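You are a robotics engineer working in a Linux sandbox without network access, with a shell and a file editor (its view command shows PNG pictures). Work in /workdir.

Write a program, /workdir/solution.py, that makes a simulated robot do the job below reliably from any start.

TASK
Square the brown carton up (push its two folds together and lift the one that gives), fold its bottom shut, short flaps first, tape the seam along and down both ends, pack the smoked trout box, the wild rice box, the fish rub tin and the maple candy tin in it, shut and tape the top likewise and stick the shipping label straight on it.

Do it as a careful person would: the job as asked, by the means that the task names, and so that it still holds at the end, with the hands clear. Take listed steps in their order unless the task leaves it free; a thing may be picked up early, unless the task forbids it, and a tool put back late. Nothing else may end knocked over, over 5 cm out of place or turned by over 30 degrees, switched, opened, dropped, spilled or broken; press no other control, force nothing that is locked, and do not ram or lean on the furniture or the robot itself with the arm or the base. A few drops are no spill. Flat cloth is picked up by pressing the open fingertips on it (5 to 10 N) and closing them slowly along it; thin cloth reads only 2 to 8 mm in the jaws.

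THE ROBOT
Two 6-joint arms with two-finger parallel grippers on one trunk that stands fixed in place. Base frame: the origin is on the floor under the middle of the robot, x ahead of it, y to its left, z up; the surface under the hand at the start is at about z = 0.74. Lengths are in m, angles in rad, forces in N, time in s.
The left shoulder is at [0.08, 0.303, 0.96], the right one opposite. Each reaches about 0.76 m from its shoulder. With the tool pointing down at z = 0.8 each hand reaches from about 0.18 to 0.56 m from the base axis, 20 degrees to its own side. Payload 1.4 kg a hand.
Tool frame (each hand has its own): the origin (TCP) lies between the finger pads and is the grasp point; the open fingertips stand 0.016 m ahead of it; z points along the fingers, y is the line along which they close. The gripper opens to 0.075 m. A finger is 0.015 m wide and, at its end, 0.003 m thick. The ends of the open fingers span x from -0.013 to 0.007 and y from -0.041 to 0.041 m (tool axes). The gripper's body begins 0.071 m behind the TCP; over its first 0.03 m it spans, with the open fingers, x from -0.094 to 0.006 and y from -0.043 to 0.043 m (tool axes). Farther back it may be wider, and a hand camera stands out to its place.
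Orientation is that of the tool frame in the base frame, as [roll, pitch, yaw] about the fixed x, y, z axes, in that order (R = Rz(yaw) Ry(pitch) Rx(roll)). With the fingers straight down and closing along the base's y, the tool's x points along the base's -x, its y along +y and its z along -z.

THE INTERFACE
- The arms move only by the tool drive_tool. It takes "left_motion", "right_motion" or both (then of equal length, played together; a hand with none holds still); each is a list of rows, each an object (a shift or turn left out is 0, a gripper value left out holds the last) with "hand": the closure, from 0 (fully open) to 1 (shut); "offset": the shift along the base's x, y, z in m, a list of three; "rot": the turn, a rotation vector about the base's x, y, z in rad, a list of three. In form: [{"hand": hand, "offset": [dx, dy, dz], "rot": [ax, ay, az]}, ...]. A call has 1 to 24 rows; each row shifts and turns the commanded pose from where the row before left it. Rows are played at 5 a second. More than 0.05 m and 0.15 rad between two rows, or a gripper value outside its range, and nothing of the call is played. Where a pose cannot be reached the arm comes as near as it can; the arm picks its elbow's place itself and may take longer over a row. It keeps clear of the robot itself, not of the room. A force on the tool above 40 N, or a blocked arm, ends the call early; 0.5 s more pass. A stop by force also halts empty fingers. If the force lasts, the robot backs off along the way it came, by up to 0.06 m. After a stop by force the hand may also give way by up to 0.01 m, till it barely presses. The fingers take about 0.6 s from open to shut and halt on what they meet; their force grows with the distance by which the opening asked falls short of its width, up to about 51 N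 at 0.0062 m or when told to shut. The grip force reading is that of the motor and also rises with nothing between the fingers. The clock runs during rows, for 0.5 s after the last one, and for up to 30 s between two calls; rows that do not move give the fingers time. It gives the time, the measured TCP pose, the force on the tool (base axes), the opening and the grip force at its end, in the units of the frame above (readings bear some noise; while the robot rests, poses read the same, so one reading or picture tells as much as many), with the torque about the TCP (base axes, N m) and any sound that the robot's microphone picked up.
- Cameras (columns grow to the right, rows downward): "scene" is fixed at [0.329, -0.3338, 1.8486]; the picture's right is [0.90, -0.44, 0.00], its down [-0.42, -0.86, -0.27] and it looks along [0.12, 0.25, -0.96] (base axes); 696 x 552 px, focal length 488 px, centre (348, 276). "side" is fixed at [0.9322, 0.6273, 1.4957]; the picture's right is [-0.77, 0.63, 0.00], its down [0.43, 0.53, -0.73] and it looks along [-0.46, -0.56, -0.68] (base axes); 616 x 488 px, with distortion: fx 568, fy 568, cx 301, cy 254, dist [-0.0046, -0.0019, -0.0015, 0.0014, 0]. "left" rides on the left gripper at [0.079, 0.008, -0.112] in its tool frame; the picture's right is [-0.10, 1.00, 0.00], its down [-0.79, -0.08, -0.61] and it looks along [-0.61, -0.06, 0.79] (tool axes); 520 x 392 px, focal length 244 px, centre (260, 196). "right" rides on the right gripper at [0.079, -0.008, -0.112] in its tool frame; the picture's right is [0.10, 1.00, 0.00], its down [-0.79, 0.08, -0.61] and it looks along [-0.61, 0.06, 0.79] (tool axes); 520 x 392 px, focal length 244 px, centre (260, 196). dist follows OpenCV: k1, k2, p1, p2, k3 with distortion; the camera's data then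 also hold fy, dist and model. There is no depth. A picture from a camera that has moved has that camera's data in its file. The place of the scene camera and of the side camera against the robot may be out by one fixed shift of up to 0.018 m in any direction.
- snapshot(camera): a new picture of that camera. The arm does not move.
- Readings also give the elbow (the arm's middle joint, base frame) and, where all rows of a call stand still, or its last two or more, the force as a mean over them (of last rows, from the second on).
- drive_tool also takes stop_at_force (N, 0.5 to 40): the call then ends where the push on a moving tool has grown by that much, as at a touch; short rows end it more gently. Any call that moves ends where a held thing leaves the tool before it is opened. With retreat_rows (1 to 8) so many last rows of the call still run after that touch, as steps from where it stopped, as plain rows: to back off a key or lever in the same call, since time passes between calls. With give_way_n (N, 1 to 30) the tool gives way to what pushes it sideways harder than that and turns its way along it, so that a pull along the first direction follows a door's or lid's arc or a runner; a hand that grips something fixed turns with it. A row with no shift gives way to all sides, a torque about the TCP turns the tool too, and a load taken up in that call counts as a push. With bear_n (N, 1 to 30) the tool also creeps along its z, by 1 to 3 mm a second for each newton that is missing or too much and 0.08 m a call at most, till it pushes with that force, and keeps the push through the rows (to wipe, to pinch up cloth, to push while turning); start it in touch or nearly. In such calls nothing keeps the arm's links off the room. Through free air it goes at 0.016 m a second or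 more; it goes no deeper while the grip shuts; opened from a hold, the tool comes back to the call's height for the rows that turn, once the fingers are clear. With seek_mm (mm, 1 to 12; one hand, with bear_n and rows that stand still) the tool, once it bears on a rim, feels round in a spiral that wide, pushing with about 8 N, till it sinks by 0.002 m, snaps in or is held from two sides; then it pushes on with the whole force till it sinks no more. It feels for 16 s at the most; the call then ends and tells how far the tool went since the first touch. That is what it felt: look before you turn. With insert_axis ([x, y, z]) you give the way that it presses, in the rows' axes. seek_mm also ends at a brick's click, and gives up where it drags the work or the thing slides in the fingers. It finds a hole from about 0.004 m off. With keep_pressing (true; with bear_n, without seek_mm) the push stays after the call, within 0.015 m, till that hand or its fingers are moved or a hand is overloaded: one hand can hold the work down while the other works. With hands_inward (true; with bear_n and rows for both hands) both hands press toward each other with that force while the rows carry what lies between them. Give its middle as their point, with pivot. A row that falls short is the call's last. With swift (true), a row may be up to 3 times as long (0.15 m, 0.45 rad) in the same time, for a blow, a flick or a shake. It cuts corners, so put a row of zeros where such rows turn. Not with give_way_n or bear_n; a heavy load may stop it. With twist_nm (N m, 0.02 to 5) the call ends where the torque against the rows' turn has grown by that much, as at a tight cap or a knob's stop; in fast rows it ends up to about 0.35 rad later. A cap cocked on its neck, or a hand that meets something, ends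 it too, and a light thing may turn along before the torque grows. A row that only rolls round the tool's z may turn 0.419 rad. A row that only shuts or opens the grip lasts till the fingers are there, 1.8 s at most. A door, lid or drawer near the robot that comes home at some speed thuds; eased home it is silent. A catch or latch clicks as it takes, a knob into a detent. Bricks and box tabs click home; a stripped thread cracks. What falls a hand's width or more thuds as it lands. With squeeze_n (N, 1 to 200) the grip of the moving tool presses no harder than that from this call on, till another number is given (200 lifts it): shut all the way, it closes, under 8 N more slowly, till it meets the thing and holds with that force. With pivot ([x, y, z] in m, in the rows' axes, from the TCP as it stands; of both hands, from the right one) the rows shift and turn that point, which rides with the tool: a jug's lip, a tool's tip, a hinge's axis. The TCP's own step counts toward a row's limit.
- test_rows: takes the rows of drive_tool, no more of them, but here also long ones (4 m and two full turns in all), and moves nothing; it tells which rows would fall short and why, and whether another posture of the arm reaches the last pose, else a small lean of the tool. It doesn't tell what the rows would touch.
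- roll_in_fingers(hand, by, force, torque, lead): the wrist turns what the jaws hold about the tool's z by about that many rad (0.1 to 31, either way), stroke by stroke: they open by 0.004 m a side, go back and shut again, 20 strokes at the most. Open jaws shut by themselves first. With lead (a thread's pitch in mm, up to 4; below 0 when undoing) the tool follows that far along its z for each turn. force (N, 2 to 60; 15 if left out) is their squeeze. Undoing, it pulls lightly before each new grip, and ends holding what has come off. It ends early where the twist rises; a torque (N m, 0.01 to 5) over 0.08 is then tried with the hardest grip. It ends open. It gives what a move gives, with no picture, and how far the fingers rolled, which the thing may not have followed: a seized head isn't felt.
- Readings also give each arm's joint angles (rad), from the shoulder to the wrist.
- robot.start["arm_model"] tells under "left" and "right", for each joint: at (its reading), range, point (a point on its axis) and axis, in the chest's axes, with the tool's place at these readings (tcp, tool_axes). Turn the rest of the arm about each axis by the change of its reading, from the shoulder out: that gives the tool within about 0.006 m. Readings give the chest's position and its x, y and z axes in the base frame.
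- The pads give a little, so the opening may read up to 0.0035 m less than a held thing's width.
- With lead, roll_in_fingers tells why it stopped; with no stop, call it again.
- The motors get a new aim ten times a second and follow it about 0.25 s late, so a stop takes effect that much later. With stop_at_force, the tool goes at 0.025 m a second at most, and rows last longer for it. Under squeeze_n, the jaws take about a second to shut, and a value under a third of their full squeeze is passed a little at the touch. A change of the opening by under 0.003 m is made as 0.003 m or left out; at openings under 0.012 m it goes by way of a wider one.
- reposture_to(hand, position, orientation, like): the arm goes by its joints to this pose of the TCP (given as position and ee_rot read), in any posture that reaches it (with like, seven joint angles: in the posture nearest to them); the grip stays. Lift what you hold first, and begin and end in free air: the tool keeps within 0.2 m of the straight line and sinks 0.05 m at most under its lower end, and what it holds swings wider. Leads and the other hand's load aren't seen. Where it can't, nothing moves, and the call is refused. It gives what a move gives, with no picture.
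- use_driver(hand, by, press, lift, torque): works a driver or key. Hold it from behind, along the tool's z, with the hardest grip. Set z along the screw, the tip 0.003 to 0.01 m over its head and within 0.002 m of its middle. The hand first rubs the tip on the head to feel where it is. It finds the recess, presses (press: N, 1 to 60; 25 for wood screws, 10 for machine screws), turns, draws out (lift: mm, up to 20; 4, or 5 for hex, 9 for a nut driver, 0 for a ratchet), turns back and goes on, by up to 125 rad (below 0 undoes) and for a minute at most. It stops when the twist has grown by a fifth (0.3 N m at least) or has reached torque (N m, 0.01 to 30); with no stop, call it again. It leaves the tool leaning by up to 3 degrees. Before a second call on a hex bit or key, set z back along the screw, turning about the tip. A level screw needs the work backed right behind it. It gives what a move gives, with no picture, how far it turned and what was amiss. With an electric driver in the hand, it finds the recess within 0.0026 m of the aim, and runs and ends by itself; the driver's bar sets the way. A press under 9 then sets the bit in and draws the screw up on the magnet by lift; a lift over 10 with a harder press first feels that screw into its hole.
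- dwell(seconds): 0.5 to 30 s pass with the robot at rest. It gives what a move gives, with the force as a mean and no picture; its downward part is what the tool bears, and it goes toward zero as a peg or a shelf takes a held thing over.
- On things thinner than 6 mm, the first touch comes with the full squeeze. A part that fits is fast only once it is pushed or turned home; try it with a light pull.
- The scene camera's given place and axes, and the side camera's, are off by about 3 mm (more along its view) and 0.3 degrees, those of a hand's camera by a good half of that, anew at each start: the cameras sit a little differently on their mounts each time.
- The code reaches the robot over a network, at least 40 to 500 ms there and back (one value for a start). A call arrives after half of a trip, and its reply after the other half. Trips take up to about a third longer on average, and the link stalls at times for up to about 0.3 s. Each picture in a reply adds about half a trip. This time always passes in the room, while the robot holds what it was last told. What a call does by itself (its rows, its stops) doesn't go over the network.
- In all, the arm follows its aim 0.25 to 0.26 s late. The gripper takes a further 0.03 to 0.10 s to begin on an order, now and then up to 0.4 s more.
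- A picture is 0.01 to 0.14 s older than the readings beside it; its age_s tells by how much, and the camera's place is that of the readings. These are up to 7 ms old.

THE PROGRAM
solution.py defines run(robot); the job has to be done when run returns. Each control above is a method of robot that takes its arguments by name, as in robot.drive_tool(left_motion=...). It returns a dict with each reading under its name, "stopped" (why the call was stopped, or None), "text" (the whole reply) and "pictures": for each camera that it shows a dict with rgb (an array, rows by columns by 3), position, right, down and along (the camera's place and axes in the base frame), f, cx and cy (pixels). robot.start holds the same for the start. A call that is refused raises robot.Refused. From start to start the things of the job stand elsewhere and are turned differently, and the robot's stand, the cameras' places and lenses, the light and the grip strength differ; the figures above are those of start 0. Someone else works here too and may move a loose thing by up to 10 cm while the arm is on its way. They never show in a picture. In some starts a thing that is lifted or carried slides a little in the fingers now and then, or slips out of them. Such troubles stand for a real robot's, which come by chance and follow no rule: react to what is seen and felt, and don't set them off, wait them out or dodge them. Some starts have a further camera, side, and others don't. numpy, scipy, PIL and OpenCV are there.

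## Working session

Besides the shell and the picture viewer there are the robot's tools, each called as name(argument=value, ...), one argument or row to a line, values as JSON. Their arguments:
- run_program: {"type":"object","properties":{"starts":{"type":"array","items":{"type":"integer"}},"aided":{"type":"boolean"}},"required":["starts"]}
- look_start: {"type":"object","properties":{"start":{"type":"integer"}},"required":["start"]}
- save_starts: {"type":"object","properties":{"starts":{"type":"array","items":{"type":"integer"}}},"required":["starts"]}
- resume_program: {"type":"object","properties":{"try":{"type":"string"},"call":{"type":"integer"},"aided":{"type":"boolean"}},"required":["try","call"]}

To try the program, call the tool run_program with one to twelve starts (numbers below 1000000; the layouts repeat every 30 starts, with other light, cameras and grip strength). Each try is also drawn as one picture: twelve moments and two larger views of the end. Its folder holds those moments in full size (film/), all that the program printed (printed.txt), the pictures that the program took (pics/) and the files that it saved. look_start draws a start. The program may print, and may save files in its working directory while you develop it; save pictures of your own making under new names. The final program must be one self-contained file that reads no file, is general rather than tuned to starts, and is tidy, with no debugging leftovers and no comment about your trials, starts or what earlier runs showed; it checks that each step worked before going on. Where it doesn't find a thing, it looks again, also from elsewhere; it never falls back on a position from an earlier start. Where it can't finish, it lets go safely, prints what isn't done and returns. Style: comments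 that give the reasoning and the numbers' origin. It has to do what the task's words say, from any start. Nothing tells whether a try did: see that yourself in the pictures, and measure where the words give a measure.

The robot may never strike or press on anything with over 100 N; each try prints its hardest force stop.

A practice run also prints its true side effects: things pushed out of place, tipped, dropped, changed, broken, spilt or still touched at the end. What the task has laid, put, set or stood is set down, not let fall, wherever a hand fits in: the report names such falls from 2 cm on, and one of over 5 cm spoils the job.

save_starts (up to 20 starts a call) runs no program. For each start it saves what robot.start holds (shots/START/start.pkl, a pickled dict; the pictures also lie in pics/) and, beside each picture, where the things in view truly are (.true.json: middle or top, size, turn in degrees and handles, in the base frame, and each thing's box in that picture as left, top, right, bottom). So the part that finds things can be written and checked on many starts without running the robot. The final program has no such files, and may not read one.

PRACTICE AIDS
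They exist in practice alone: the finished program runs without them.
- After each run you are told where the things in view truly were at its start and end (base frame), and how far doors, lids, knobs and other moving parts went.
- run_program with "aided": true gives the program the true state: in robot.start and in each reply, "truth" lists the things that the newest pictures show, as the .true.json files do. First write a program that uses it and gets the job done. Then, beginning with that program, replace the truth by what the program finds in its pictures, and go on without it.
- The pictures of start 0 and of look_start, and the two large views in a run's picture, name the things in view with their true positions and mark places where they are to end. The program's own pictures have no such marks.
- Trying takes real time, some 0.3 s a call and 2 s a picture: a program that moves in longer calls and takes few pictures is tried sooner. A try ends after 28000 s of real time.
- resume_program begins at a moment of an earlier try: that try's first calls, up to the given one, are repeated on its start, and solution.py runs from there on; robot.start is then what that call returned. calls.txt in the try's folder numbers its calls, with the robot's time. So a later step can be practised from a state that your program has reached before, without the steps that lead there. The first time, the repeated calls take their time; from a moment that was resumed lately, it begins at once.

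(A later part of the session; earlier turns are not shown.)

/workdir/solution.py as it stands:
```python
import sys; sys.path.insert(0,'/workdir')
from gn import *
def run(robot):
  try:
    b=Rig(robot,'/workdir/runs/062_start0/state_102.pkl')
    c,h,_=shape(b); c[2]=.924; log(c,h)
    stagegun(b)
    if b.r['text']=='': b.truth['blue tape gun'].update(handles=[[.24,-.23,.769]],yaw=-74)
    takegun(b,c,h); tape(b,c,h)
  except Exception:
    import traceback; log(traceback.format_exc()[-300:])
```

```bash
cd /workdir; cat lib.py; echo -------; cat core.py
```

```text
import numpy as np, cv2, json, os, pickle
from scipy.spatial.transform import Rotation as Rot
np.set_printoptions(precision=4,suppress=True,linewidth=160)
D=np.pi/180
def log(*a):
    with open('log.txt','a') as f: print(*a,file=f)
X,Y,Z=np.eye(3)
def V(*a): return np.array(a,float)
def unit(v): v=np.asarray(v,float); return v/np.linalg.norm(v)
def rot(axis,a): return Rot.from_rotvec(np.asarray(axis,float)*a).as_matrix()
def rvec(R): return Rot.from_matrix(R).as_rotvec()
def frame(z,x=None,y=None):
    z=unit(z)
    if x is not None:
        x=np.asarray(x,float); x=unit(x-z*(x@z)); y=np.cross(z,x)
    else:
        y=np.asarray(y,float); y=unit(y-z*(y@z)); x=np.cross(y,z)
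    return np.stack([x,y,z],1)
DOWN=frame(-Z,x=-X)
def down(yaw=0,pitch=0,roll=0):
    """yaw about z; pitch>0 fingers lean forward (away along the yawed x); roll>0 fingers lean to the left"""
    return rot(Z,yaw*D)@rot(X,roll*D)@rot(Y,-pitch*D)@DOWN
R0=V([0,0,1],[0,1,0],[-1,0,0])
SIDE={'left':1,'right':-1}
LO=V(-2.5,-1.536,-1.536,-1.536,-1.536,-2.059); HI=V(2.5,2.059,1.483,1.536,1.536,2.059)
def canon(h,q):
    s=SIDE[h]; return V(-s*q[0],q[1],q[3]-np.pi/2,q[4],s*(q[5]-np.pi/2),-s*q[6])
def uncanon(h,a):
    s=SIDE[h]; return [-s*a[0],a[1],0.0,a[2]+np.pi/2,a[3],s*a[4]+np.pi/2,-s*a[5]]
def fk(h,a,full=False):
    R=rot(Z,a[0]); S=V(.06,.3*SIDE[h],.96)+R@V(.02,0,0)
    R=R@rot(Y,a[1]); E=S+R@V(0,0,.264)
    R=R@rot(Y,a[2]); F=E+R@V(.245,0,.06)
    R=R@rot(Y,a[3]); W=F+R@V(.074,0,0)
    R=R@rot(Z,a[4])@rot(X,a[5])@R0
    P=W+R@V(.044,0,.1663)
    return (P,R,S,E,F,W) if full else (P,R)
def wrap(a): return (a+np.pi)%(2*np.pi)-np.pi
def ik(h,P,R):
    """returns canonical joints, margin (rad; <0 = out of range)"""
    W=P-R@V(.044,0,.1663)-V(.06,.3*SIDE[h],.96)
    a1=np.arctan2(W[1],W[0]); M=rot(Z,-a1)@R@R0.T
    a5=np.arcsin(np.clip(M[1,0],-1,1)); p=np.arctan2(-M[2,0],M[0,0]); a6=np.arctan2(-M[1,2],M[1,1])
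    r=np.hypot(W[0],W[1])-.02-.074*np.cos(p); z=W[2]+.074*np.sin(p)
    l1,l2=.264,np.hypot(.245,.06); d=np.hypot(r,z)
    c=(d*d-l1*l1-l2*l2)/(2*l1*l2); e=np.arccos(np.clip(c,-1,1))
    a2=np.arctan2(r,z)-np.arctan2(l2*np.sin(e),l1+l2*np.cos(e)); a3=e-np.arctan2(.245,.06)
    a=V(a1,a2,a3,wrap(p-a2-a3),a5,a6)
    m=min((a-LO).min(),(HI-a).min(),e-.25 if c<1 else -.25-(c-1))
    return a,m
def project(c,P):
    d=np.asarray(P,float)-c['position']
    z=d@c['along']; x=d@c['right']/z; y=d@c['down']/z
    if 'dist' in c:
        k1,k2,p1,p2,k3=c['dist']; r2=x*x+y*y; k=1+k1*r2+k2*r2*r2+k3*r2**3
        x,y=x*k+2*p1*x*y+p2*(r2+2*x*x), y*k+p1*(r2+2*y*y)+2*p2*x*y
    return np.stack([c['cx']+c['f']*x,c['cy']+c.get('fy',c['f'])*y],-1)
def ray(c,uv):
    uv=np.asarray(uv,float)
    return c['along']+((uv[...,0]-c['cx'])/c['f'])[...,None]*c['right']+((uv[...,1]-c['cy'])/c.get('fy',c['f']))[...,None]*c['down']
def onz(c,uv,z):
    r=ray(c,uv); return c['position']+r*((z-c['position'][2])/r[...,2])[...,None]
def loadpic(path):
    c=json.load(open(path.replace('.png','.json')))
    c={k:(np.array(v) if isinstance(v,list) else v) for k,v in c.items()}
    c['rgb']=cv2.imread(path)[:,:,::-1].copy()
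    return c
class Bot:
    def __init__(s,robot,state=None):
        s.robot=robot; s.r=robot.start; s.truth={}; s.n=0
        s.cmd={h:s.pose(h) for h in SIDE}; s.note(robot.start)
        if state:
            st=pickle.load(open(state,'rb')); s.cmd=st['cmd']; s.n=st['n']; s.mem=st.get('mem',{})
        else: s.mem={}
    def save(s,name=None):
        pickle.dump({'cmd':s.cmd,'n':s.n,'mem':s.mem,'truth':s.truth,'r':{k:v for k,v in s.r.items() if k.startswith(('left','right','time'))}},open(name or 'state_%03d.pkl'%s.n,'wb'))
    def note(s,r):
        for t in r.get('truth',[]): s.truth[t['name'].replace('brown carton ','')]=t
    def pose(s,h): return V(*s.r[h+'_position']),Rot.from_euler('xyz',s.r[h+'_ee_rot']).as_matrix()
    def force(s,h): return V(*s.r[h+'_contact_force'])
    def width(s,h): return s.r[h+'_grip_width']
    def call(s,name,**k):
        r=getattr(s.robot,name)(**k); s.n+=1; s.note(r)
        if 'time' in r: s.r=r
        return r
    def snap(s,cam):
        r=s.call('snapshot',camera=cam); s.save(); return r['pictures'][cam]
    def play(s,paths,**k):
        """paths: {hand:[(P,R,grip or None),...]} of equal length, one entry a row"""
        n=len(next(iter(paths.values())))
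        for h,p in paths.items():
            w=min((ik(h,P,R)[1],i) for i,(P,R,g) in enumerate(p))
            if w[0]<0: log('  !ik',h,w,ik(h,*p[w[1]][:2])[0])
        for i0 in range(0,n,24):
            args={}
            for h,p in paths.items():
                rows=[];P0,Q0=s.cmd[h]
                for P,R,g in p[i0:i0+24]:
                    row={'offset':[float(v) for v in P-P0],'rot':[float(v) for v in rvec(R@Q0.T)]}
                    if g is not None: row['hand']=float(g)
                    rows.append(row);P0,Q0=P,R
                s.cmd[h]=(P0,Q0); args[h+'_motion']=rows
            r=s.call('drive_tool',**args,**k)
            extra=[l for l in r['text'].split('\n') if not l.startswith(('time','left_','right_','chest','stops so far','left joints','right joints'))]
            if extra: log('  >>',extra)
            if r['stopped'] or 'out of reach' in r['text']:
                log('  STOP',r['stopped'])
                for h in paths: s.cmd[h]=s.pose(h)
                s.save(); return r['stopped'] or 'short'
            s.save()
    def go(s,left=None,right=None,step=.04,turn=.14,**k):
        """each of left/right: list of waypoints (P,R,grip); None keeps; both advance together"""
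        W={h:(w if isinstance(w,list) else [w]) for h,w in (('left',left),('right',right)) if w is not None}
        cur={h:s.cmd[h] for h in W}; paths={h:[] for h in W}
        for i in range(max(map(len,W.values()))):
            nxt={};n=1
            for h,w in W.items():
                e=tuple(w[i] if i<len(w) and w[i] is not None else ())+(None,)*3
                P=cur[h][0] if e[0] is None else np.asarray(e[0],float); R=cur[h][1] if e[1] is None else e[1]
                nxt[h]=(P,R,e[2]); n=max(n,int(np.ceil(np.linalg.norm(P-cur[h][0])/step-1e-6)),int(np.ceil(np.linalg.norm(rvec(R@cur[h][1].T))/turn-1e-6)))
            for h,(P,R,g) in nxt.items():
                P0,Q0=cur[h]; w=rvec(R@Q0.T)
                paths[h]+=[(P0+(P-P0)*j/n,rot(w,j/n)@Q0,g) for j in range(1,n+1)]; cur[h]=(P,R)
        return s.play(paths,**k)
    def show(s,tag='',hands=('left','right')):
        o='[%d t=%.0f] %s'%(s.n,s.r['time'],tag)
        for h in hands:
            P,R=s.pose(h); o+=' | %s %s e%s r%s F%s w%.4f'%(h[0],P.round(3),((P-s.cmd[h][0])*1000).round().astype(int),(rvec(R@s.cmd[h][1].T)/D).round().astype(int),s.force(h).round().astype(int),s.width(h))
        log(o)
    def carton(s):
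        t=s.truth; c=t.get('brown carton')
        o='   carton %s yaw %s tilt %s z%s'%(c['centre'],c['yaw'],c['tilt'],c['foot_top_z']) if c else ''
        o+=' walls '+' '.join('%s%s'%(w[0],t.get(w+' wall',{}).get('now')) for w in ('left','back','right'))
        for e in ('bottom','top'): o+=' %s '%e+' '.join('%s%s'%(w[0],t.get('%s %s flap'%(w,e),{}).get('now')) for w in ('left','right','front','back'))
        log(o)
def camat(h,C,target,up):
    """tool pose that puts the hand camera at C looking at target, picture's down opposite to up"""
    s=SIDE[h]; Rc=np.stack([V(-.10*s,1,0),V(-.79,-.08*s,-.61),V(-.61,-.06*s,.79)],1); Rc=frame(Rc[:,2],x=Rc[:,0])
    R=frame(np.asarray(target)-C,y=-np.asarray(up,float))@Rc.T
    return C-R@V(.079,.008*s,-.112),R
def clampR(h,p,lean=55):
    s=SIDE[h]; u=V(np.cos(p*D),0,-np.sin(p*D)); z=-s*Y*np.sin(lean*D)+u*np.cos(lean*D)
    return frame(z,x=s*Y)
def clamp(c,p,half,g=0,lean=55):
    o={}
    for h,s in SIDE.items():
        R=clampR(h,p,lean); o[h]=(c+s*Y*half-R@V(-.013,0,.016),R,g)
    return o
def both(ws): return {h:[w[h] for w in ws] for h in SIDE}

ROLLER=V(.226,-.040,0)
def gunR(m,th):
    th=th*D; xg=-(np.cos(th)*m+np.sin(th)*Z); yg=np.cos(th)*Z-np.sin(th)*m
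    return np.stack([xg,yg,np.cross(xg,yg)],1)
def hv(a): return V(np.cos(a*D),np.sin(a*D),0)
def settle(b,n=2,gain=1.,tol=.002,**want):
    """want: hand=(P,R): shift the command till the reading is there"""
    for i in range(n):
        w={}
        for h,(P,R) in want.items():
            p,r=b.pose(h); e=P-p; a=rvec(R@r.T)
            if np.linalg.norm(e)>tol or np.linalg.norm(a)>.025: w[h]=(b.cmd[h][0]+gain*e,rot(a,gain)@b.cmd[h][1])
        if not w: return
        b.go(**w)
def others(b,skip=('flap','wall','carton','box','tin','inside')):
    for k,t in b.truth.items():
        if not any(w in k for w in skip): log('    ',{a:v for a,v in t.items() if a not in('box',)})
def jac(h,a):
    P,R=fk(h,a); J=np.zeros((6,6))
    for i in range(6):
        p,r=fk(h,a+1e-5*np.eye(6)[i]); J[:,i]=np.r_[p-P,rvec(r@R.T)]/1e-5
    return J
-------
from lib import *
KP=V(80,80,80,10,10,10); FR=V(.0045,.009,.008,.008,.009,.007)
class Hand:
    def __init__(s,name,pose):
        s.name=name; s.P,s.R=pose; s.sent=pose; s.push=np.zeros(3); s.at=V(0,0,.012); s.carry=(0,np.zeros(3)); s.lash=np.zeros(6); s.trim=np.zeros(6)
        s.q=ik(name,*pose)[0]
    def aim(s,P,R,push):
        q,m=ik(s.name,P,R); s.worst=min(s.worst,m)
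        s.lash=np.clip(s.lash+(q-s.q)/.002,-1,1); s.q=q; s.P,s.R,s.push=P,R,push
        w,com=s.carry
        W=np.r_[push+w*Z,np.cross(R@s.at,push)+np.cross(R@com,w*Z)]
        c=q+jac(s.name,q).T@W/KP+FR*s.lash+s.trim
        return fk(s.name,np.clip(c,LO+.005,HI-.005))
class Rig(Bot):
    def __init__(s,robot,state=None):
        Bot.__init__(s,robot,state)
        if 'hands' in s.mem: s.h=s.mem['hands']
        else:
            s.h=s.mem['hands']={h:Hand(h,s.pose(h)) for h in SIDE}
            for h in SIDE: s.h[h].sent=s.cmd[h]
        if state:
            s.truth={**pickle.load(open(state,'rb')).get('truth',{}),**s.truth}
    def move(s,left=None,right=None,step=.03,turn=.11,hold=0,**k):
        """waypoints (P,R,grip,push)"""
        W={h:(w if isinstance(w,list) else [w]) for h,w in (('left',left),('right',right)) if w is not None}
        paths={h:[] for h in W}
        for h in W: s.h[h].worst=9
        for i in range(max(map(len,W.values()))):
            nxt={};n=1
            for h,w in W.items():
                H=s.h[h]; e=tuple(w[i] if i<len(w) and w[i] is not None else ())+(None,)*4
                P=H.P if e[0] is None else np.asarray(e[0],float); R=H.R if e[1] is None else e[1]; F=H.push if e[3] is None else np.asarray(e[3],float)
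                nxt[h]=(H.P,H.R,H.push,P,R,F,e[2])
                n=max(n,int(np.ceil(max(np.linalg.norm(P-H.P)/step,np.linalg.norm(rvec(R@H.R.T))/turn,np.linalg.norm(F-H.push)/2)-1e-6)))
            for h,(P0,R0_,F0,P,R,F,g) in nxt.items():
                w=rvec(R@R0_.T)
                paths[h]+=[s.h[h].aim(P0+(P-P0)*j/n,rot(w,j/n)@R0_,F0+(F-F0)*j/n)+(g,) for j in range(1,n+1)]
        for h in W:
            if s.h[h].worst<0: log('  !! ik',h,s.h[h].worst)
            paths[h]+=paths[h][-1:]*hold
        r=s.rows(paths,**k)
        if r:
            for h in W: s.here(h)
            s.save()
            if not k.get('stop_at_force'): raise Exception('stopped')
        return r
    def rows(s,paths,keep=False,**k):
        import re
        todo=[{h:p[i] for h,p in paths.items()} for i in range(len(next(iter(paths.values()))))]
        while todo:
            args={h+'_motion':[] for h in paths}; cur=dict(s.cmd); used=[]; i=0
            while i<len(todo) and len(used)<24:
                n=max(1,*[int(np.ceil(max(np.linalg.norm(P-cur[h][0])/.049,np.linalg.norm(rvec(R@cur[h][1].T))/.148))) for h,(P,R,g) in todo[i].items()])
                for h,(P,R,g) in todo[i].items():
                    d=(P-cur[h][0])/n; w=rvec(R@cur[h][1].T)/n; row={'offset':d.tolist(),'rot':w.tolist()}
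                    if g is not None: row['hand']=float(g)
                    args[h+'_motion'].append(row); cur[h]=(cur[h][0]+d,rot(w,1)@cur[h][1])
                used.append(i); i+=n==1
            r=s.call('drive_tool',**args,**k); s.cmd=cur
            extra=[l for l in r['text'].split('\n') if not l.startswith(('time','left_','right_','chest','stops so far','left joints','right joints'))]
            if extra: log('  >>',extra)
            if r['stopped'] or 'out of reach' in r['text']:
                for h in paths: s.cmd[h]=s.pose(h)
                if r['stopped'] and 'held thing left' in r['stopped'] and not keep:
                    i=used[int(re.search(r'row (\d+)',r['stopped']).group(1))-1]
                else: s.save(); return r['stopped'] or 'short'
            todo=todo[i:]; s.save()
    def here(s,h):
        H=s.h[h]; H.P,H.R=s.pose(h); H.q=ik(h,H.P,H.R)[0]; H.push=np.zeros(3); H.lash*=0; H.trim*=0
    def settle(s,*hands,n=2,tol=.002):
        for i in range(n):
            w={}
            for h in hands:
                H=s.h[h]; P,R=s.pose(h)
                if np.linalg.norm(P-H.P)<tol and np.linalg.norm(rvec(R@H.R.T))<.015: continue
                e=H.q-ik(h,P,R)[0]; big=abs(e)>.002
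                H.lash=np.where(big,np.sign(e),H.lash); H.trim+=np.where(big,.8*e,0); w[h]=[()]
            if not w: return
            s.move(**w)
    def show(s,tag='',hands=('left','right')):
        o='[%d t=%.0f] %s'%(s.n,s.r['time'],tag)
        for h in hands:
            P,R=s.pose(h); H=s.h[h]; o+=' | %s %s e%s r%s F%s w%.4f'%(h[0],P.round(3),((P-H.P)*1000).round().astype(int),(rvec(R@H.R.T)/D).round().astype(int),s.force(h).round().astype(int),s.width(h))
        log(o)
def tipat(p,R,tip=(-.003,0,.016)): return p-R@V(*tip)
```

```bash
cd /workdir; cat st.py; echo -------; cat fl.py; echo -------; cat gn.py
```

```text
from core import *
TZ=.74
O=np.zeros(3)
TIP=V(.002,0,.016)
def park(b):
    b.move(left=[(V(.30,.36,.97),down(10,10),None,O)],right=[(V(.30,-.36,.97),down(-10,10),None,O)],step=.045,turn=.14)
def look(b):
    b.snap('scene'); b.snap('side')
def cpose(b):
    c=b.truth['brown carton']; return V(*c['centre'][:2],TZ),c['yaw']+90
def square(b,o,h):
    H=rot(Z,h*D); a=H@Y
    RL=H@down(10,8,-32); RR=H@down(-10,8,25); fl=-Z*2
    for w in (.015,.010,.020):
        g=1-w/.075; tip=V(.002,w/2+.003,.016); z0=(w+.006)*np.sin(25*D)
        def L(d,z,F): return (tipat(o+a*(.113+d)+Z*z,RL,TIP),RL,1,F)
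        def Rr(phi,r,F,dz=0): return (tipat(o-a*(.11+r*np.cos(phi*D))+Z*(z0+r*np.sin(phi*D)+dz),RR,tip),RR,g,F)
        b.move(left=[L(.012,.06,O),L(.012,.02,O)],right=[Rr(0,.173,O,.06),Rr(0,.173,O,.02)]); b.settle('left','right')
        b.move(left=[L(.012,0,fl),L(0,0,fl),L(0,0,fl-a*6)],right=[Rr(0,.173,fl),Rr(0,.161,fl),Rr(0,.161,a*6+fl)],step=.008); b.show('push')
        for phi,r,N in ((6,.161,8),(7,.161,13),(7,.161,20),(15,.161,9),(35,.161,7)):
            b.move(left=[L(0,0,fl-a*N)],right=[Rr(phi,r,a*N+Z*(.6+.06*N))],step=.01); b.show(phi); b.carton()
        if b.truth['left wall']['now']>15: break
        b.move(left=[L(0,0,fl-a*3),L(0,0,fl),L(.012,.02,O)],right=[Rr(0,.161,a*3),Rr(0,.161,O),Rr(0,.173,O,.02)],step=.015)
        o,h=cpose(b)
    else: raise Exception('not opened')
    for phi,r,N in ((60,.155,5),(80,.15,3.5),(100,.148,3)):
        b.move(left=[L(0,0,fl-a*N)],right=[Rr(phi,r,a*N+Z*.5)],step=.012); b.show(phi); b.carton()
    b.move(right=[Rr(106,.150,a*3-Z*3)],step=.01)
    b.move(left=[L(.012,0,O),L(.06,.06,O),L(.14,.18,O)]); b.show(); b.carton()
    for phi in (120,133):
        b.move(right=[Rr(phi,.155,a*2.5-Z*4)],step=.012); b.show(phi); b.carton()
    b.move(right=[Rr(phi,.155,a*2.5-Z*4)],hold=3)
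    b.move(right=[Rr(120,.158,a*1.5-Z*2),Rr(105,.16,a*1-Z),Rr(90,.16,O),Rr(75,.162,O),Rr(60,.2,O),Rr(60,.24,O)],step=.015); b.show(); b.carton()
def pinchR(h,e,a,flip):
    return rot(Z,h*D)@rot(Y,e*D)@frame(hv(a),y=flip*Z)
def standpath(o,h,goal,hg,a,flip,yo=-.03):
    """list of (P,R)"""
    def at(E,hh,rho,e,back=0):
        H=rot(Z,hh*D); R=pinchR(hh,e,a,flip)
        return (E+H@(rot(Y,rho*D)@V(-.181,yo,.162)+rot(Y,e*D)@V(-.055,0,0))-back*R[:,2],R)
    E0=o+hv(h)*.131; E1=goal-hv(hg)*.08-yo*hv(hg+90)*.5
    pre=[at(E0,h,0,28,.06),at(E0,h,0,28)]
    path=[at(E0+(E1-E0)*f+Z*z,h+(hg-h)*f,rho,e) for f,rho,e,z in ((.1,12,40,0),(.25,25,52,0),(.45,40,66,0),(.7,55,78,.002),(1,68,85,.008),(1,68,85,0),(1,76,85,-.001),(1,84,86,-.001),(1,90,87,-.001))]
    post=[at(E1,hg,90,87,.06)]
    return pre,path,post
def tube(b):
    t=b.truth; c=t['brown carton']
    log('   tube',c['centre'],c['yaw'],c['tilt'],'walls',t['left wall']['now'],'ax',t['left wall']['axis'],' B',[t.get(w+' bottom flap',{}).get('now') for w in ('left','right','front','back')],' T',[t.get(w+' top flap',{}).get('now') for w in ('left','right','front','back')])
def standup(b,o,h,goal,hg):
    pre,path,post=standpath(o,h,goal,hg,45,-1)
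    P,R=pre[0]
    b.move(right=[(b.h['right'].P+Z*.06,None,0),(P+V(0,-.03,.09),R,0),pre[0]]); b.settle('right')
    b.move(right=[pre[1]],step=.015); b.show('at flap'); tube(b); b.snap('side')
    b.move(right=[(None,None,1)]); b.show('pinch'); tube(b)
    for i,p in enumerate(path):
        b.move(right=[p],step=.02,turn=.08); b.show(i,['right']); tube(b)
        if i in (2,4): b.snap('side')
    b.move(right=[(None,None,.5)]); b.move(right=post); tube(b)
def tubepose(b):
    t=b.truth; l,r=V(*t['left wall']['centre']),V(*t['right wall']['centre']); c=(l+r)/2; d=l-r
    return V(c[0],c[1],c[2]+.0505),np.arctan2(d[1],d[0])/D-90
def shortflaps(b,c,h,e=.03):
    H=rot(Z,h*D)
    def at(hand,th,r,F=0,gap=0):
        s=SIDE[hand]; R=H@down(-90*s,np.interp(th,(0,15,70),(65,65,30))); u=-s*H@Y
        n=u*np.cos(th*D)-Z*np.sin(th*D); d=u*np.sin(th*D)+Z*np.cos(th*D)
        return (tipat(c-Z*.004-u*(.11+e*.1)-s*e*H@X+d*r-n*(.004+gap),R,V(-.005,0,.016)),R,1,n*F)
    def two(*ks,**k): b.move(**{hd:[at(hd,*a) for a in ks] for hd in SIDE},**k)
    two((0,.06,0,.06),(0,.06,0,.015),step=.04,turn=.14); b.settle('left','right'); b.show('out'); tube(b)
    for th in (3,8,14,20,30,45,70,90,110,125,135):
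        two((th,.06,min(th,60)*D*.25/.06),step=.012); b.show(th); tube(b)
        if th in(20,70,135): b.snap('side')
        if abs(b.truth['left wall']['now']-90)>22: return
    b.call('dwell',seconds=3); tube(b)
    two((110,.06,1),(90,.06),(60,.06),(30,.09),step=.015); tube(b)
    b.call('dwell',seconds=5); tube(b)
def shape(b):
    """centre of the upper rim, heading of the long axis - 90, heading of the short walls"""
    c,h=tubepose(b); t=b.truth
    d=V(*t['back wall']['centre'])-V(*t['brown carton']['centre'])
    return c,h,np.arctan2(d[1],d[0])/D
-------
from st import *
class Flap:
    def __init__(s,c,h,name,hand,t=0,pitch=20):
        """name: left/right (short), near/far (long); t: shift along the hinge towards the hand's own side"""
        s.hand=hand; s.h=h; sd=SIDE[hand]
        s.u=hv(h+{'left':-90,'right':90,'near':0,'far':180}[name]); short=name in SIDE
        s.m=c-s.u*(.11 if short else .0805)+(-Z*.003 if short else hv(h+90)*sd*t)
        s.R=down(h if short else h-90*sd,pitch); s.axis=np.cross(Z,s.u); s.M=.33 if short else .45
    def pinch(s,g,up=0,th=0,r=.063):
        Q=rot(s.axis,th*D); return (s.m+Q@Z*r+Z*up,Q@s.R,g,O)
    def push(s,th,lean,w=.055,r=.058,F=None,up=0):
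        Q=rot(s.axis,th*D); R=rot(s.axis,-lean*D)@s.R; n=Q@s.u
        tip=V(0,-np.sign(R[:,1]@s.u)*w/2,.016)
        if F is None: F=min(th,39)/39*s.M/r
        return (tipat(s.m+Q@Z*r-n*.003+Z*up,R,tip),R,1-w/.075,n*F)
def slean(th): return np.interp(th,(0,20,50,100,125),(5,10,20,20,10))
def clamp(f,z,w,out,F=0):
    """outer pad `out` outside the hinge, tips z above it"""
    R=down(f.h,10)
    return (tipat(f.m+f.u*(w/2-out)+Z*z-hv(f.h)*.018,R,V(0,0,.016)),R,1-w/.075,-Z*F)
def foldshort(b,f,dbg=False):
    hd=f.hand
    b.move(**{hd:[f.push(0,5,r=.062)]})
    path=((15,10,.062,1.5),(30,14,.062,2.5),(45,18,.062,3),(60,20,.062,3),(75,20,.062,3),(90,20,.06,3),(105,18,.058,3.5),(120,12,.056,4))
    b.move(**{hd:[f.push(t,ln,r=r,F=F) for t,ln,r,F in path]},step=.012,hold=8); tube(b)
    b.move(**{hd:[f.push(t,ln,r=.056,F=0) for t,ln in ((100,15),(80,15))]+[f.push(70,10,F=0,up=.03),clamp(f,.045,.075,.014)]},step=.02); b.settle(hd); tube(b)
    b.move(**{hd:[clamp(f,-.0415,.075,.014,3)]},step=.015); b.show('deep',[hd]); tube(b)
    b.move(**{hd:[clamp(f,-.0415,w,o,2) for w,o in ((.06,.011),(.045,.008),(.033,.005),(.0235,.003))]},step=.005); b.show('sq',[hd]); tube(b)
def unclamp(b,f):
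    b.move(**{f.hand:[clamp(f,-.04,.045,.008),clamp(f,-.035,.07,.014),clamp(f,.02,.07,.014),clamp(f,.10,.07,.014)]},step=.02)
def recal(b,f):
    """hinge from the pinch reading"""
    P,R=b.pose(f.hand); f.m=f.m+f.u*((P-f.m)@f.u)
-------
from fl import *
GS=.05
def gunpose(b):
    g=b.truth['blue tape gun']; return V(*g['handles'][0]),g['yaw']
def grab(b,H,yaw,flip,up=.09):
    P=H+hv(yaw)*GS; R=down(yaw+180*flip)
    mid=[(P+Z*up,down(20),.2,O)] if flip else []
    b.move(right=mid+[(P+Z*up,R,.2,O)],step=.045,turn=.14); b.settle('right')
    b.move(right=[(P,R,.2)]); b.move(right=[(None,None,1)])
    b.h['right'].carry=(4.2,V(.07 if flip else -.07,0,0))
def drop(b,H,yaw,flip,up=.09,lift=.03):
    P=H+hv(yaw)*GS; R=down(yaw+180*flip)
    b.move(right=[(P+Z*lift,R)],step=.02,turn=.1); b.settle('right'); b.move(right=[(P,R)],step=.012)
    b.h['right'].carry=(0,O); b.move(right=[(P,R)]); b.move(right=[(None,None,.2)]); b.move(right=[(P+Z*up,R)])
def gtool(p,m,al,F=O):
    G=gunR(m,al); return p+G@(V(GS,0,0)-ROLLER),G@down(180),None,F
def roller(b):
    P,R=b.pose('right'); G=R@down(180).T; return P+G@(ROLLER-V(GS,0,0)),G
def gshow(b,c,h,tag=''):
    p,G=roller(b); d=rot(Z,-h*D)@(p-c); m=hv(h+90)
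    log('[%d t=%.0f] %s roller(mm, across/along/up)'%(b.n,b.r['time'],tag),(d*1000).round().astype(int),'al %.0f'%(np.arctan2(-G[2,0],-G[:,0]@m)/D),'F',b.force('right').round().astype(int),'w %.4f'%b.width('right'),'L',b.pose('left')[0].round(3))
def longflaps(b,c,h):
    u=hv(h); m=hv(h+90)
    F=Flap(c,h,'far','right',0,50); N=Flap(c,h,'near','left',.05,50)
    def p(f,th,ln,w,r,N,up=0): 
        P,Q,g,_=f.push(th,ln,w=w,r=r,F=0,up=up); n=rot(f.axis,min(th+5,90)*D)@f.u
        return P,Q,g,n*N
    def far(*a):
        P,Q,g,N_=p(F,*a); s=-m*.3*(N_@u)
        b.move(right=[(P,Q,g,N_+s)],left=[(None,None,None,-Z*4-(N_*V(1,1,0)+s)*.8)],step=.012); b.show(a[0]); tube(b)
    b.move(right=[F.push(-12,-30,F=0,up=.05)],step=.04); b.settle('right'); b.move(right=[F.push(-8,-30,F=0)]); b.show('far'); tube(b)
    for th,f in ((8,4),(15,7),(35,8),(60,8),(90,10)): far(th,np.interp(th,(0,30,80),(-30,-22,0)),.05,.065,f)
    b.move(right=[p(F,90,0,.05,.065,10)],hold=10)
    b.move(right=[p(F,70,0,.05,.065,4),p(F,50,0,.05,.065,0),p(F,50,-5,.05,.06,0,.025)],step=.015)
    nearflap(b,c,h)
def nearflap(b,c,h):
    u=hv(h); m=hv(h+90); N=Flap(c,h,'near','left',.04,45)
    def p(f,th,ln,w,r,N,up=0): 
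        P,Q,g,_=f.push(th,ln,w=w,r=r,F=0,up=up); n=rot(f.axis,min(th+5,90)*D)@f.u
        return P,Q,g,n*N
    R=rot(m,-22*D)@down(h+90,45)
    def hook(x,z,F=O): return (tipat(c+u*x-m*.02+Z*z,R,V(0,0,.016)),R,1,F)
    b.move(right=[hook(.07,.06),hook(.115,.01),hook(.115,-.015),hook(.10,-.015)],step=.02); b.show('hook'); tube(b)
    b.move(left=[p(N,-6,5,.06,.062,0)],step=.015); b.show('up'); tube(b)
    for th,ln,f in ((8,8,4),(15,10,7),(25,14,9),(40,22,10),(55,25,10),(70,25,10),(88,25,10)):
        P,Q,g,N_=p(N,th,ln,.06,.062,f); s=-m*.3*(N_@u); H=(N_@u)*.85+.5
        b.move(left=[(P,Q,g,N_+s)],right=[hook(.10,-.015,-u*H-s*.3-Z*.7*H)],step=.012); b.show(th); tube(b)
        if th==40: b.snap('side')
    b.move(left=[(None,None,None,None)],hold=10)
    R2=down(h-90,40)
    def press(z,F,w=.055): return (tipat(c+m*.065+Z*z,R2,V(.002,0,.016)),R2,1-w/.075,-Z*F)
    b.move(left=[p(N,70,25,.06,.062,4),p(N,50,20,.06,.062,0),p(N,50,20,.06,.062,0,.03),press(.075,0)],right=[hook(.10,-.015),hook(.10,-.015),hook(.115,0),hook(.09,.06)],step=.015); tube(b)
    b.move(right=[(V(.40,-.33,1.0),down(0,15),0)]); b.settle('left')
    for z,F in ((.04,0),(.025,8),(.012,14),(.003,18)): b.move(left=[press(z,F)],step=.01); b.show(z); tube(b)
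def stagegun(b):
    H,yaw=gunpose(b); log(H,yaw)
    P=H+hv(yaw)*.02; R=down(yaw,10)
    b.move(right=[(P+Z*.1,R,.3),(P+Z*.06,R,.3)]); b.settle('right'); b.move(right=[(P,R,.3)]); b.move(right=[(None,None,1)])
    b.h['right'].carry=(4.2,V(-.09,0,0))
    b.move(right=[(P+V(0,-.015,.03),None),(P+V(-.03,-.02,.11),None)],step=.015)
    H,yaw=V(.24,-.23,.769),-74; P=H+hv(yaw)*.02; R=down(yaw,10)
    b.move(right=[(P+Z*.12,R),(P+Z*.03,R)],step=.025); b.settle('right'); b.move(right=[(P,R)],step=.012)
    b.h['right'].carry=(0,O); b.move(right=[(P,R)]); b.move(right=[(None,None,.3)]); b.move(right=[(P+Z*.17,R)]); b.snap('scene')
def takegun(b,c,h):
    H,yaw=gunpose(b); P=H+hv(yaw)*GS; R=down(yaw+180); m=hv(h+90)
    b.move(right=[(P+Z*.17+Y*-.04,down(20)),(P+Z*.17,R),(P+Z*.06,R)],step=.04,turn=.14); b.settle('right'); b.move(right=[(P,R,.3)]); b.move(right=[(None,None,1)])
    b.h['right'].carry=(4.2,V(.06,0,0)); b.h['right'].at=V(.176,.04,0)
    b.move(right=[(P+Z*.16,None)],step=.02)
    b.move(right=[gtool(c-m*.32-Z*.02-X*.04,m,60),gtool(c-m*.15-Z*.055,m,115)],step=.03,turn=.1); b.settle('right'); gshow(b,c,h,'pre')
def tape(b,c,h):
    m=hv(h+90); u=hv(h)
    def k(s,z,al,Fm=0,Fz=0): return gtool(c+m*s+Z*z,m,al,m*Fm+Z*Fz)
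    def go(*a,**kw):
        b.move(right=[k(*a)],step=.012,turn=.07,**kw); gshow(b,c,h,a[:2]); tube(b)
    go(-.122,-.055,115); go(-.12,-.055,115,7); go(-.12,-.02,115,7,1); go(-.12,.004,115,6.5,1)
    go(-.12,.022,112,1,1); go(-.098,.02,105); go(-.098,.012,100,0,-7); go(-.06,.012,92,.5,-7); go(-.015,.012,88,.5,-7); b.snap('scene')
    P=b.h['left'].P
    b.move(left=[(None,None,None,O),(P+m*.02+Z*.015,None),(P+m*.14+Z*.05,None),(V(.44,.42,1.10),down(-10,45),1)]); tube(b)
    go(.04,.012,62,.5,-7); go(.105,.012,35,.5,-6.5); go(.125,.014,25,.5,0); go(.14,.005,3); go(.14,-.015,3)
    R=down(-10,35,-22)
    def hold(z,F=O,s=.02): return (tipat(c+m*s+Z*z,R,V(0,0,.016)),R,1,F)
    b.move(left=[(c+m*.22+Z*.21,down(-10,45,-10)),hold(.14,s=.04),hold(.03)],step=.035); b.settle('left'); b.move(left=[hold(0),hold(0,-Z*14)],step=.012); b.show('hold'); b.snap('side')
    go(.122,-.015,3); go(.12,-.015,3,-7,0,left=[hold(0,-Z*14+m*1.5)]); go(.12,-.055,3,-7,-1); b.show(); b.snap('side')
    go(.122,-.055,3,0,0,left=[hold(0,-Z*14)])
    b.move(left=[hold(0),hold(.14,s=.04),(c+m*.22+Z*.21,down(-10,45,-10)),(V(.44,.42,1.10),down(-10,45))],step=.035)
    go(.124,-.055,20); go(.128,-.06,35); go(.14,-.06,45); go(.17,-.06,45); b.snap('side'); b.snap('scene')
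```

resume_program(
  try="062_start0",
  call=102,
  aided=true,
)

```text
start 0: the program ran to its end; ended at 300 s after 56 calls; force stops 0; side effects: post gun is still touched; picture: runs/063_start0/film.png
truly, at the start (base frame, m): brown carton middle [0.484, 0.089, 0.742], turned -100.0 degrees; smoked trout box middle [0.32, 0.256, 0.754], turned 103.0 degrees; brown carton inside top [0.441, 0.097, 0.823], turned -100.0 degrees; wild rice box middle [0.38, 0.427, 0.758], turned 137.0 degrees; fish rub tin middle [0.491, 0.428, 0.759], turned 173.0 degrees; maple candy tin middle [0.535, 0.306, 0.759], turned -6.0 degrees; shipping label middle [0.385, -0.496, 0.815], turned -65.0 degrees; brown carton back bottom flap middle [0.366, -0.052, 0.751], turned to 0.0 degrees (shut 90.0, open 0.0); brown carton back wall middle [0.456, -0.068, 0.751], turned to 178.0 degrees (shut 90.0, open 0.0); brown carton front bottom flap middle [0.395, 0.105, 0.742], turned to 0.0 degrees (shut 90.0, open 0.0); brown carton left bottom flap middle [0.404, 0.134, 0.748], turned to 0.0 degrees (shut 90.0, open 0.0); brown carton left wall middle [0.49, 0.119, 0.748], turned to 2.0 degrees (shut 90.0, open 0.0); brown carton back top flap middle [0.546, -0.084, 0.751], turned to 0.0 degrees (shut 90.0, open 0.0); brown carton front top flap middle [0.574, 0.073, 0.742], turned to 0.0 degrees (shut 90.0, open 0.0); brown carton left top flap middle [0.576, 0.104, 0.748], turned to 0.0 degrees (shut 90.0, open 0.0); blue tape gun middle [0.51, -0.295, 0.769], turned -8.0 degrees
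truly, at the end (base frame, m): brown carton middle [0.397, 0.179, 0.871], turned -92.0 degrees; smoked trout box middle [0.32, 0.256, 0.754], turned 103.0 degrees; brown carton inside top [0.479, 0.176, 0.916], turned -92.0 degrees; wild rice box middle [0.38, 0.427, 0.758], turned 137.0 degrees; fish rub tin middle [0.491, 0.428, 0.759], turned 173.0 degrees; maple candy tin middle [0.537, 0.314, 0.759], turned -6.0 degrees; shipping label middle [0.385, -0.496, 0.815], turned -65.0 degrees; blue tape gun middle [0.444, 0.09, 1.009], turned -91.0 degrees; brown carton front bottom flap middle [0.438, 0.178, 0.922], turned to 89.8 degrees (shut 90.0, open 0.0); brown carton right bottom flap middle [0.476, 0.105, 0.918], turned to 90.3 degrees (shut 90.0, open 0.0); brown carton back bottom flap middle [0.52, 0.175, 0.922], turned to 90.0 degrees (shut 90.0, open 0.0); brown carton left bottom flap middle [0.481, 0.248, 0.918], turned to 89.7 degrees (shut 90.0, open 0.0); brown carton right wall middle [0.475, 0.065, 0.871], turned to 90.0 degrees (shut 90.0, open 0.0); brown carton back wall middle [0.561, 0.174, 0.871], turned to 90.0 degrees (shut 90.0, open 0.0); brown carton left wall middle [0.483, 0.288, 0.871], turned to 90.0 degrees (shut 90.0, open 0.0); brown carton front top flap middle [0.397, 0.179, 0.78], turned to -0.3 degrees (shut 90.0, open 0.0)
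truly, parts that move: brown carton back bottom flap turns from 90 (shut) to 0 (open) degrees: 0 at the start, 0 to 90.3 on the way, 90 at the end; brown carton back wall turns from 90 (shut) to 0 (open) degrees: 178 at the start, 87.7 to 178 on the way, 90 at the end; brown carton front bottom flap turns from 90 (shut) to 0 (open) degrees: 0 at the start, -1.5 to 90.3 on the way, 89.8 at the end; brown carton left bottom flap turns from 90 (shut) to 0 (open) degrees: 0 at the start, 0 to 93.1 on the way, 89.7 at the end; brown carton left wall turns from 90 (shut) to 0 (open) degrees: 2 at the start, 2 to 92.3 on the way, 90 at the end; brown carton back top flap turns from 90 (shut) to 0 (open) degrees: 0 at the start, -1.4 to 1.3 on the way, 0.7 at the end; brown carton front top flap turns from 90 (shut) to 0 (open) degrees: 0 at the start, -0.3 to 0.6 on the way, -0.3 at the end; brown carton left top flap turns from 90 (shut) to 0 (open) degrees: 0 at the start, 0 to 0 on the way, 0 at the end
```

```bash
cd /workdir; cat ll; ./ll; cat crop.py; cat dry.py; cat cap.py
```

```text
#!/bin/bash
./l 240 | sed 's/F\[[^]]*\] //g; s/r\[[^]]*\] //g; s/w0.0[0-9]*//g; s/ 90 walls//'

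/workdir/runs/063_start0
[ 0.441 -0.121  0.924] -1.5343414997007727
[ 0.415 -0.299  0.769] -8.0
[123 t=234] pre roller(mm, across/along/up) [  -1 -148  -54] al 115 F [-1  2 -2] w 0.0217 L [ 0.438 -0.037  0.932]
[124 t=236] (-0.122, -0.055) roller(mm, across/along/up) [   1 -122  -50] al 116 F [ 3 -2 -5] w 0.0217 L [ 0.438 -0.037  0.932] ## [0.359, -0.119, 0.871] -92.0 89.9   B [90.0, 90.7, 90.3, 90.3]
[125 t=237] (-0.12, -0.055) roller(mm, across/along/up) [  -2 -113  -49] al 117 F [ 0 -8 -3] w 0.0217 L [ 0.438 -0.037  0.932] ## [0.359, -0.119, 0.871] -92.0 89.9   B [90.0, 90.7, 90.3, 90.3]
  >> ['heard: rip']
[126 t=239] (-0.12, -0.02) roller(mm, across/along/up) [  -2 -112  -13] al 117 F [-1 -7 -7] w 0.0217 L [ 0.438 -0.037  0.932] ## [0.359, -0.119, 0.871] -92.0 89.9   B [90.0, 90.7, 90.3, 90.3]
  >> ['heard: rip']
[127 t=240] (-0.12, 0.004) roller(mm, across/along/up) [   1 -110   16] al 117 F [-1 -4 -4] w 0.0217 L [ 0.438 -0.037  0.932] ## [0.359, -0.119, 0.871] -92.0 89.9   B [90.0, 90.7, 90.3, 90.3]
[128 t=241] (-0.12, 0.022) roller(mm, across/along/up) [   1 -113   33] al 113 F [-1 -2 -8] w 0.0217 L [ 0.438 -0.037  0.932] ## [0.359, -0.119, 0.871] -92.0 89.9   B [90.0, 90.7, 90.3, 90.3]
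[129 t=243] (-0.098, 0.02) roller(mm, across/along/up) [  0 -98  23] al 105 F [ 0 -1 -6] w 0.0217 L [ 0.438 -0.037  0.932] ## [0.359, -0.119, 0.871] -92.0 89.9   B [90.0, 90.7, 90.3, 90.3]
  >> ['heard: snap']
[130 t=245] (-0.098, 0.012) roller(mm, across/along/up) [ -45 -112  -45] al 97 F [-2 -1 -5] w 0.0217 L [ 0.438 -0.037  0.932] ## [0.359, -0.119, 0.871] -92.0 89.9   B [90.0, 90.7, 90.3, 90.3]
[131 t=247] (-0.06, 0.012) roller(mm, across/along/up) [ -55 -107  -61] al 82 F [-2 -6 -6] w 0.0217 L [ 0.438 -0.037  0.932] ## [0.359, -0.119, 0.871] -92.0 89.9   B [90.0, 90.7, 90.3, 90.3]
[132 t=249] (-0.015, 0.012) roller(mm, across/along/up) [ -55 -106  -59] al 73 F [ -2 -12  -6] w 0.0217 L [ 0.437 -0.036  0.932] ## [0.359, -0.118, 0.872] -92.0 90.0   B [90.0, 90.7, 90.3, 90.3] ## [0.37, -0.062, 0.871] -93.0 90 walls 90.0   B [89.7, 90.5, 89.9, 89.9]
[136 t=260] (0.04, 0.012) roller(mm, across/along/up) [-14  30 -21] al 59 F [-3 -6 -5] w 0.0217 L [0.443 0.423 1.1  ] ## [0.382, 0.024, 0.871] -94.0 90.0   B [89.7, 90.4, 89.8, 89.8]
[137 t=263] (0.105, 0.012) roller(mm, across/along/up) [ -1 116 -17] al 39 F [-2 -6 -4] w 0.0217 L [0.443 0.423 1.1  ] ## [0.391, 0.107, 0.871] -92.0 90.0   B [89.7, 90.4, 89.8, 89.8]
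[138 t=265] (0.125, 0.014) roller(mm, across/along/up) [  3 127  18] al 27 F [ 1  2 -4] w 0.0217 L [0.443 0.423 1.1  ] ## [0.391, 0.107, 0.871] -92.0 90.0   B [89.7, 90.4, 89.8, 89.8]
[139 t=267] (0.14, 0.005) roller(mm, across/along/up) [ -1 136  11] al 4 F [ 2  4 -4] w 0.0217 L [0.443 0.423 1.1  ] ## [0.391, 0.107, 0.871] -92.0 90.0   B [89.7, 90.4, 89.8, 89.8]
[140 t=268] (0.14, -0.015) roller(mm, across/along/up) [ -1 136   0] al 2 F [-1 -4 -1] w 0.0217 L [0.443 0.423 1.1  ] ## [0.391, 0.107, 0.871] -92.0 90.0   B [89.7, 90.4, 89.8, 89.8]
[144 t=278] hold | l [ 0.393 -0.05   0.855] e[-40  44 -81]  | r [0.449 0.191 0.97 ] e[ 0 -1 12] 
[146 t=280] (0.122, -0.015) roller(mm, across/along/up) [ 10 130  -2] al -1 F [ 3 11 -4] w 0.0217 L [ 0.39  -0.054  0.856] ## [0.391, 0.107, 0.871] -92.0 90.0   B [89.7, 90.4, 89.7, 89.7]
[147 t=282] (0.12, -0.015) roller(mm, across/along/up) [  7 121  -6] al 0 F [ 4 13 -6] w 0.0217 L [ 0.386 -0.06   0.854] ## [0.391, 0.107, 0.871] -92.0 90.0   B [89.7, 90.4, 89.7, 89.7]
[148 t=283] (0.12, -0.055) roller(mm, across/along/up) [  7 117 -13] al 3 F [-3 -3  5] w 0.0217 L [ 0.386 -0.061  0.854] ## [0.396, 0.108, 0.871] -92.0 90.0   B [89.7, 90.4, 89.7, 89.7]
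[148 t=283]  | l [ 0.386 -0.061  0.854] e[-47  33 -82]  | r [0.457 0.17  0.958] e[ 8 -2 40] 
[150 t=286] (0.122, -0.055) roller(mm, across/along/up) [  7 122 -12] al 3 F [1 0 3] w 0.0217 L [ 0.385 -0.06   0.854] ## [0.397, 0.109, 0.871] -92.0 90.0   B [89.7, 90.4, 89.7, 89.7]
[153 t=295] (0.124, -0.055) roller(mm, across/along/up) [  5 116 -14] al 14 F [2 5 1] w 0.0217 L [0.441 0.421 1.101] ## [0.394, 0.11, 0.871] -92.0 90.0   B [89.7, 90.3, 89.8, 89.7]
[154 t=296] (0.128, -0.06) roller(mm, across/along/up) [  3 109 -26] al 30 F [2 4 2] w 0.0217 L [0.441 0.421 1.101] ## [0.393, 0.11, 0.871] -92.0 90.0   B [90.0, 90.3, 89.8, 90.3]
[155 t=298] (0.14, -0.06) roller(mm, across/along/up) [  1 130 -61] al 44 F [ 4  8 -5] w 0.0217 L [0.441 0.421 1.101] ## [0.395, 0.158, 0.871] -91.0 90.0   B [89.7, 90.3, 89.8, 90.0]
[156 t=299] (0.17, -0.06) roller(mm, across/along/up) [  1 164 -50] al 46 F [-3 -8 -2] w 0.0217 L [0.441 0.421 1.101] ## [0.397, 0.179, 0.871] -92.0 90.0   B [89.7, 90.3, 89.8, 90.0]
import sys,cv2,numpy as np,glob,os
# usage: crop.py run cols scale x0 y0 x1 y1 [pattern ...]
run=sys.argv[1]
run=sorted(glob.glob('/workdir/runs/*'))[-1] if run=='last' else glob.glob('/workdir/runs/%s*'%run)[0]
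cols=int(sys.argv[2]); sc=float(sys.argv[3]); x0,y0,x1,y1=map(int,sys.argv[4:8]); pats=sys.argv[8:] or ['*']
fs=[]
for p in pats: fs+=[f for f in sorted(glob.glob(run+'/'+(p if '/' in p else 'pics/'+p)+'.png')) if not os.path.basename(f).startswith('000')]
ims=[]
for f in fs:
    im=cv2.resize(cv2.imread(f)[y0:y1,x0:x1],None,fx=sc,fy=sc,interpolation=cv2.INTER_CUBIC if sc>1 else cv2.INTER_AREA); cv2.putText(im,os.path.basename(f)[:-4],(3,14),0,.5,(0,255,255),1); ims.append(im)
H=max(i.shape[0] for i in ims);W=max(i.shape[1] for i in ims)
o=np.zeros((H*((len(ims)+cols-1)//cols),W*cols,3),np.uint8)
for k,i in enumerate(ims): o[k//cols*H:k//cols*H+i.shape[0],k%cols*W:k%cols*W+i.shape[1]]=i
cv2.imwrite('/workdir/v/m.png',o); print(run,len(ims),o.shape)
# dry run of solution.py from a state file: ideal robot, static truth; prints ik warnings and the least gap between the arms
import sys,os,pickle,re,numpy as np
sys.path.insert(0,'/workdir')
from cap import *
src=open('/workdir/solution.py').read(); st=pickle.load(open(re.search(r"'(/workdir/runs/[^']*pkl)'",src).group(1),'rb'))
class Fake:
    def __init__(s):
        s.p=dict(st['cmd']); s.r=dict(st['r'],text='',stopped=None,pictures={'side':0,'scene':0,'left':0,'right':0}); s.start=s.r; s.n=st['n']
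    def drive_tool(s,**k):
        s.n+=1; n=len(next(v for a,v in k.items() if a.endswith('motion'))); g=9
        for i in range(n):
            for h in SIDE:
                if h+'_motion' in k:
                    r=k[h+'_motion'][i]; s.p[h]=(s.p[h][0]+r['offset'],rot(r['rot'],1)@s.p[h][1])
            g=min(g,gap(*[pts(links(h,*s.p[h])[1]) for h in SIDE])[0])
        if g<.115: log('  !! gap',s.n,round(g,3))
        s.r=dict(s.r,time=s.r['time']+n*.2+.7)
        for h in SIDE: s.r[h+'_position']=s.p[h][0]; s.r[h+'_ee_rot']=Rot.from_matrix(s.p[h][1]).as_euler('xyz')
        return s.r
    def snapshot(s,**k): s.n+=1; return s.r
    dwell=snapshot
os.makedirs('/tmp/dry',exist_ok=True); os.chdir('/tmp/dry'); open('log.txt','w')
import core; core.Rig.settle=lambda *a,**k:None
g={}; exec(src,g); g['run'](Fake())
L=open('log.txt').read().split('\n')
for i,l in enumerate(L):
    if '!!' in l or 'Error' in l or 'line ' in l: print(l[:60],'<-',next((x[:30] for x in L[i:] if x.startswith('[')),''))
print('dry done')
from lib import *
def links(h,P,R):
    a,m=ik(h,P,R); P,R,S,E,F,W=fk(h,a,True)
    Ra=rot(Z,a[0])@rot(Y,a[1]+a[2]); E2=E+Ra@V(.06,0,.06)
    t=lambda *v:P+R@V(*v)
    return m,[(V(S[0],S[1],.88),S),(S,E),(E,E2),(E2,F),(F,W),(W,t(-.044,0,-.08)),(t(-.07,0,-.085),t(-.02,0,-.085)),(t(-.03,0,-.06),t(-.005,0,-.02))],t(.09,0,-.115)
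T=np.linspace(0,1,7)[:,None]
def pts(L): return np.concatenate([a+(b-a)*T for a,b in L])
def gap(A,B):
    d=np.linalg.norm(A[:,None]-B[None],axis=2); i,j=np.unravel_index(d.argmin(),d.shape); return d[i,j],i//7,j//7
```

```bash
cd /workdir; ls runs/063_start0/pics; python3 crop.py last 3 1.0 100 80 560 420 '*side' '*scene'
```

```text
136_side.json
136_side.png
150_scene.json
150_scene.png
171_scene.json
171_scene.png
185_side.json
185_side.png
189_side.json
189_side.png
198_side.json
198_side.png
199_scene.json
199_scene.png
/workdir/runs/063_start0 7 (1020, 1380, 3)
```

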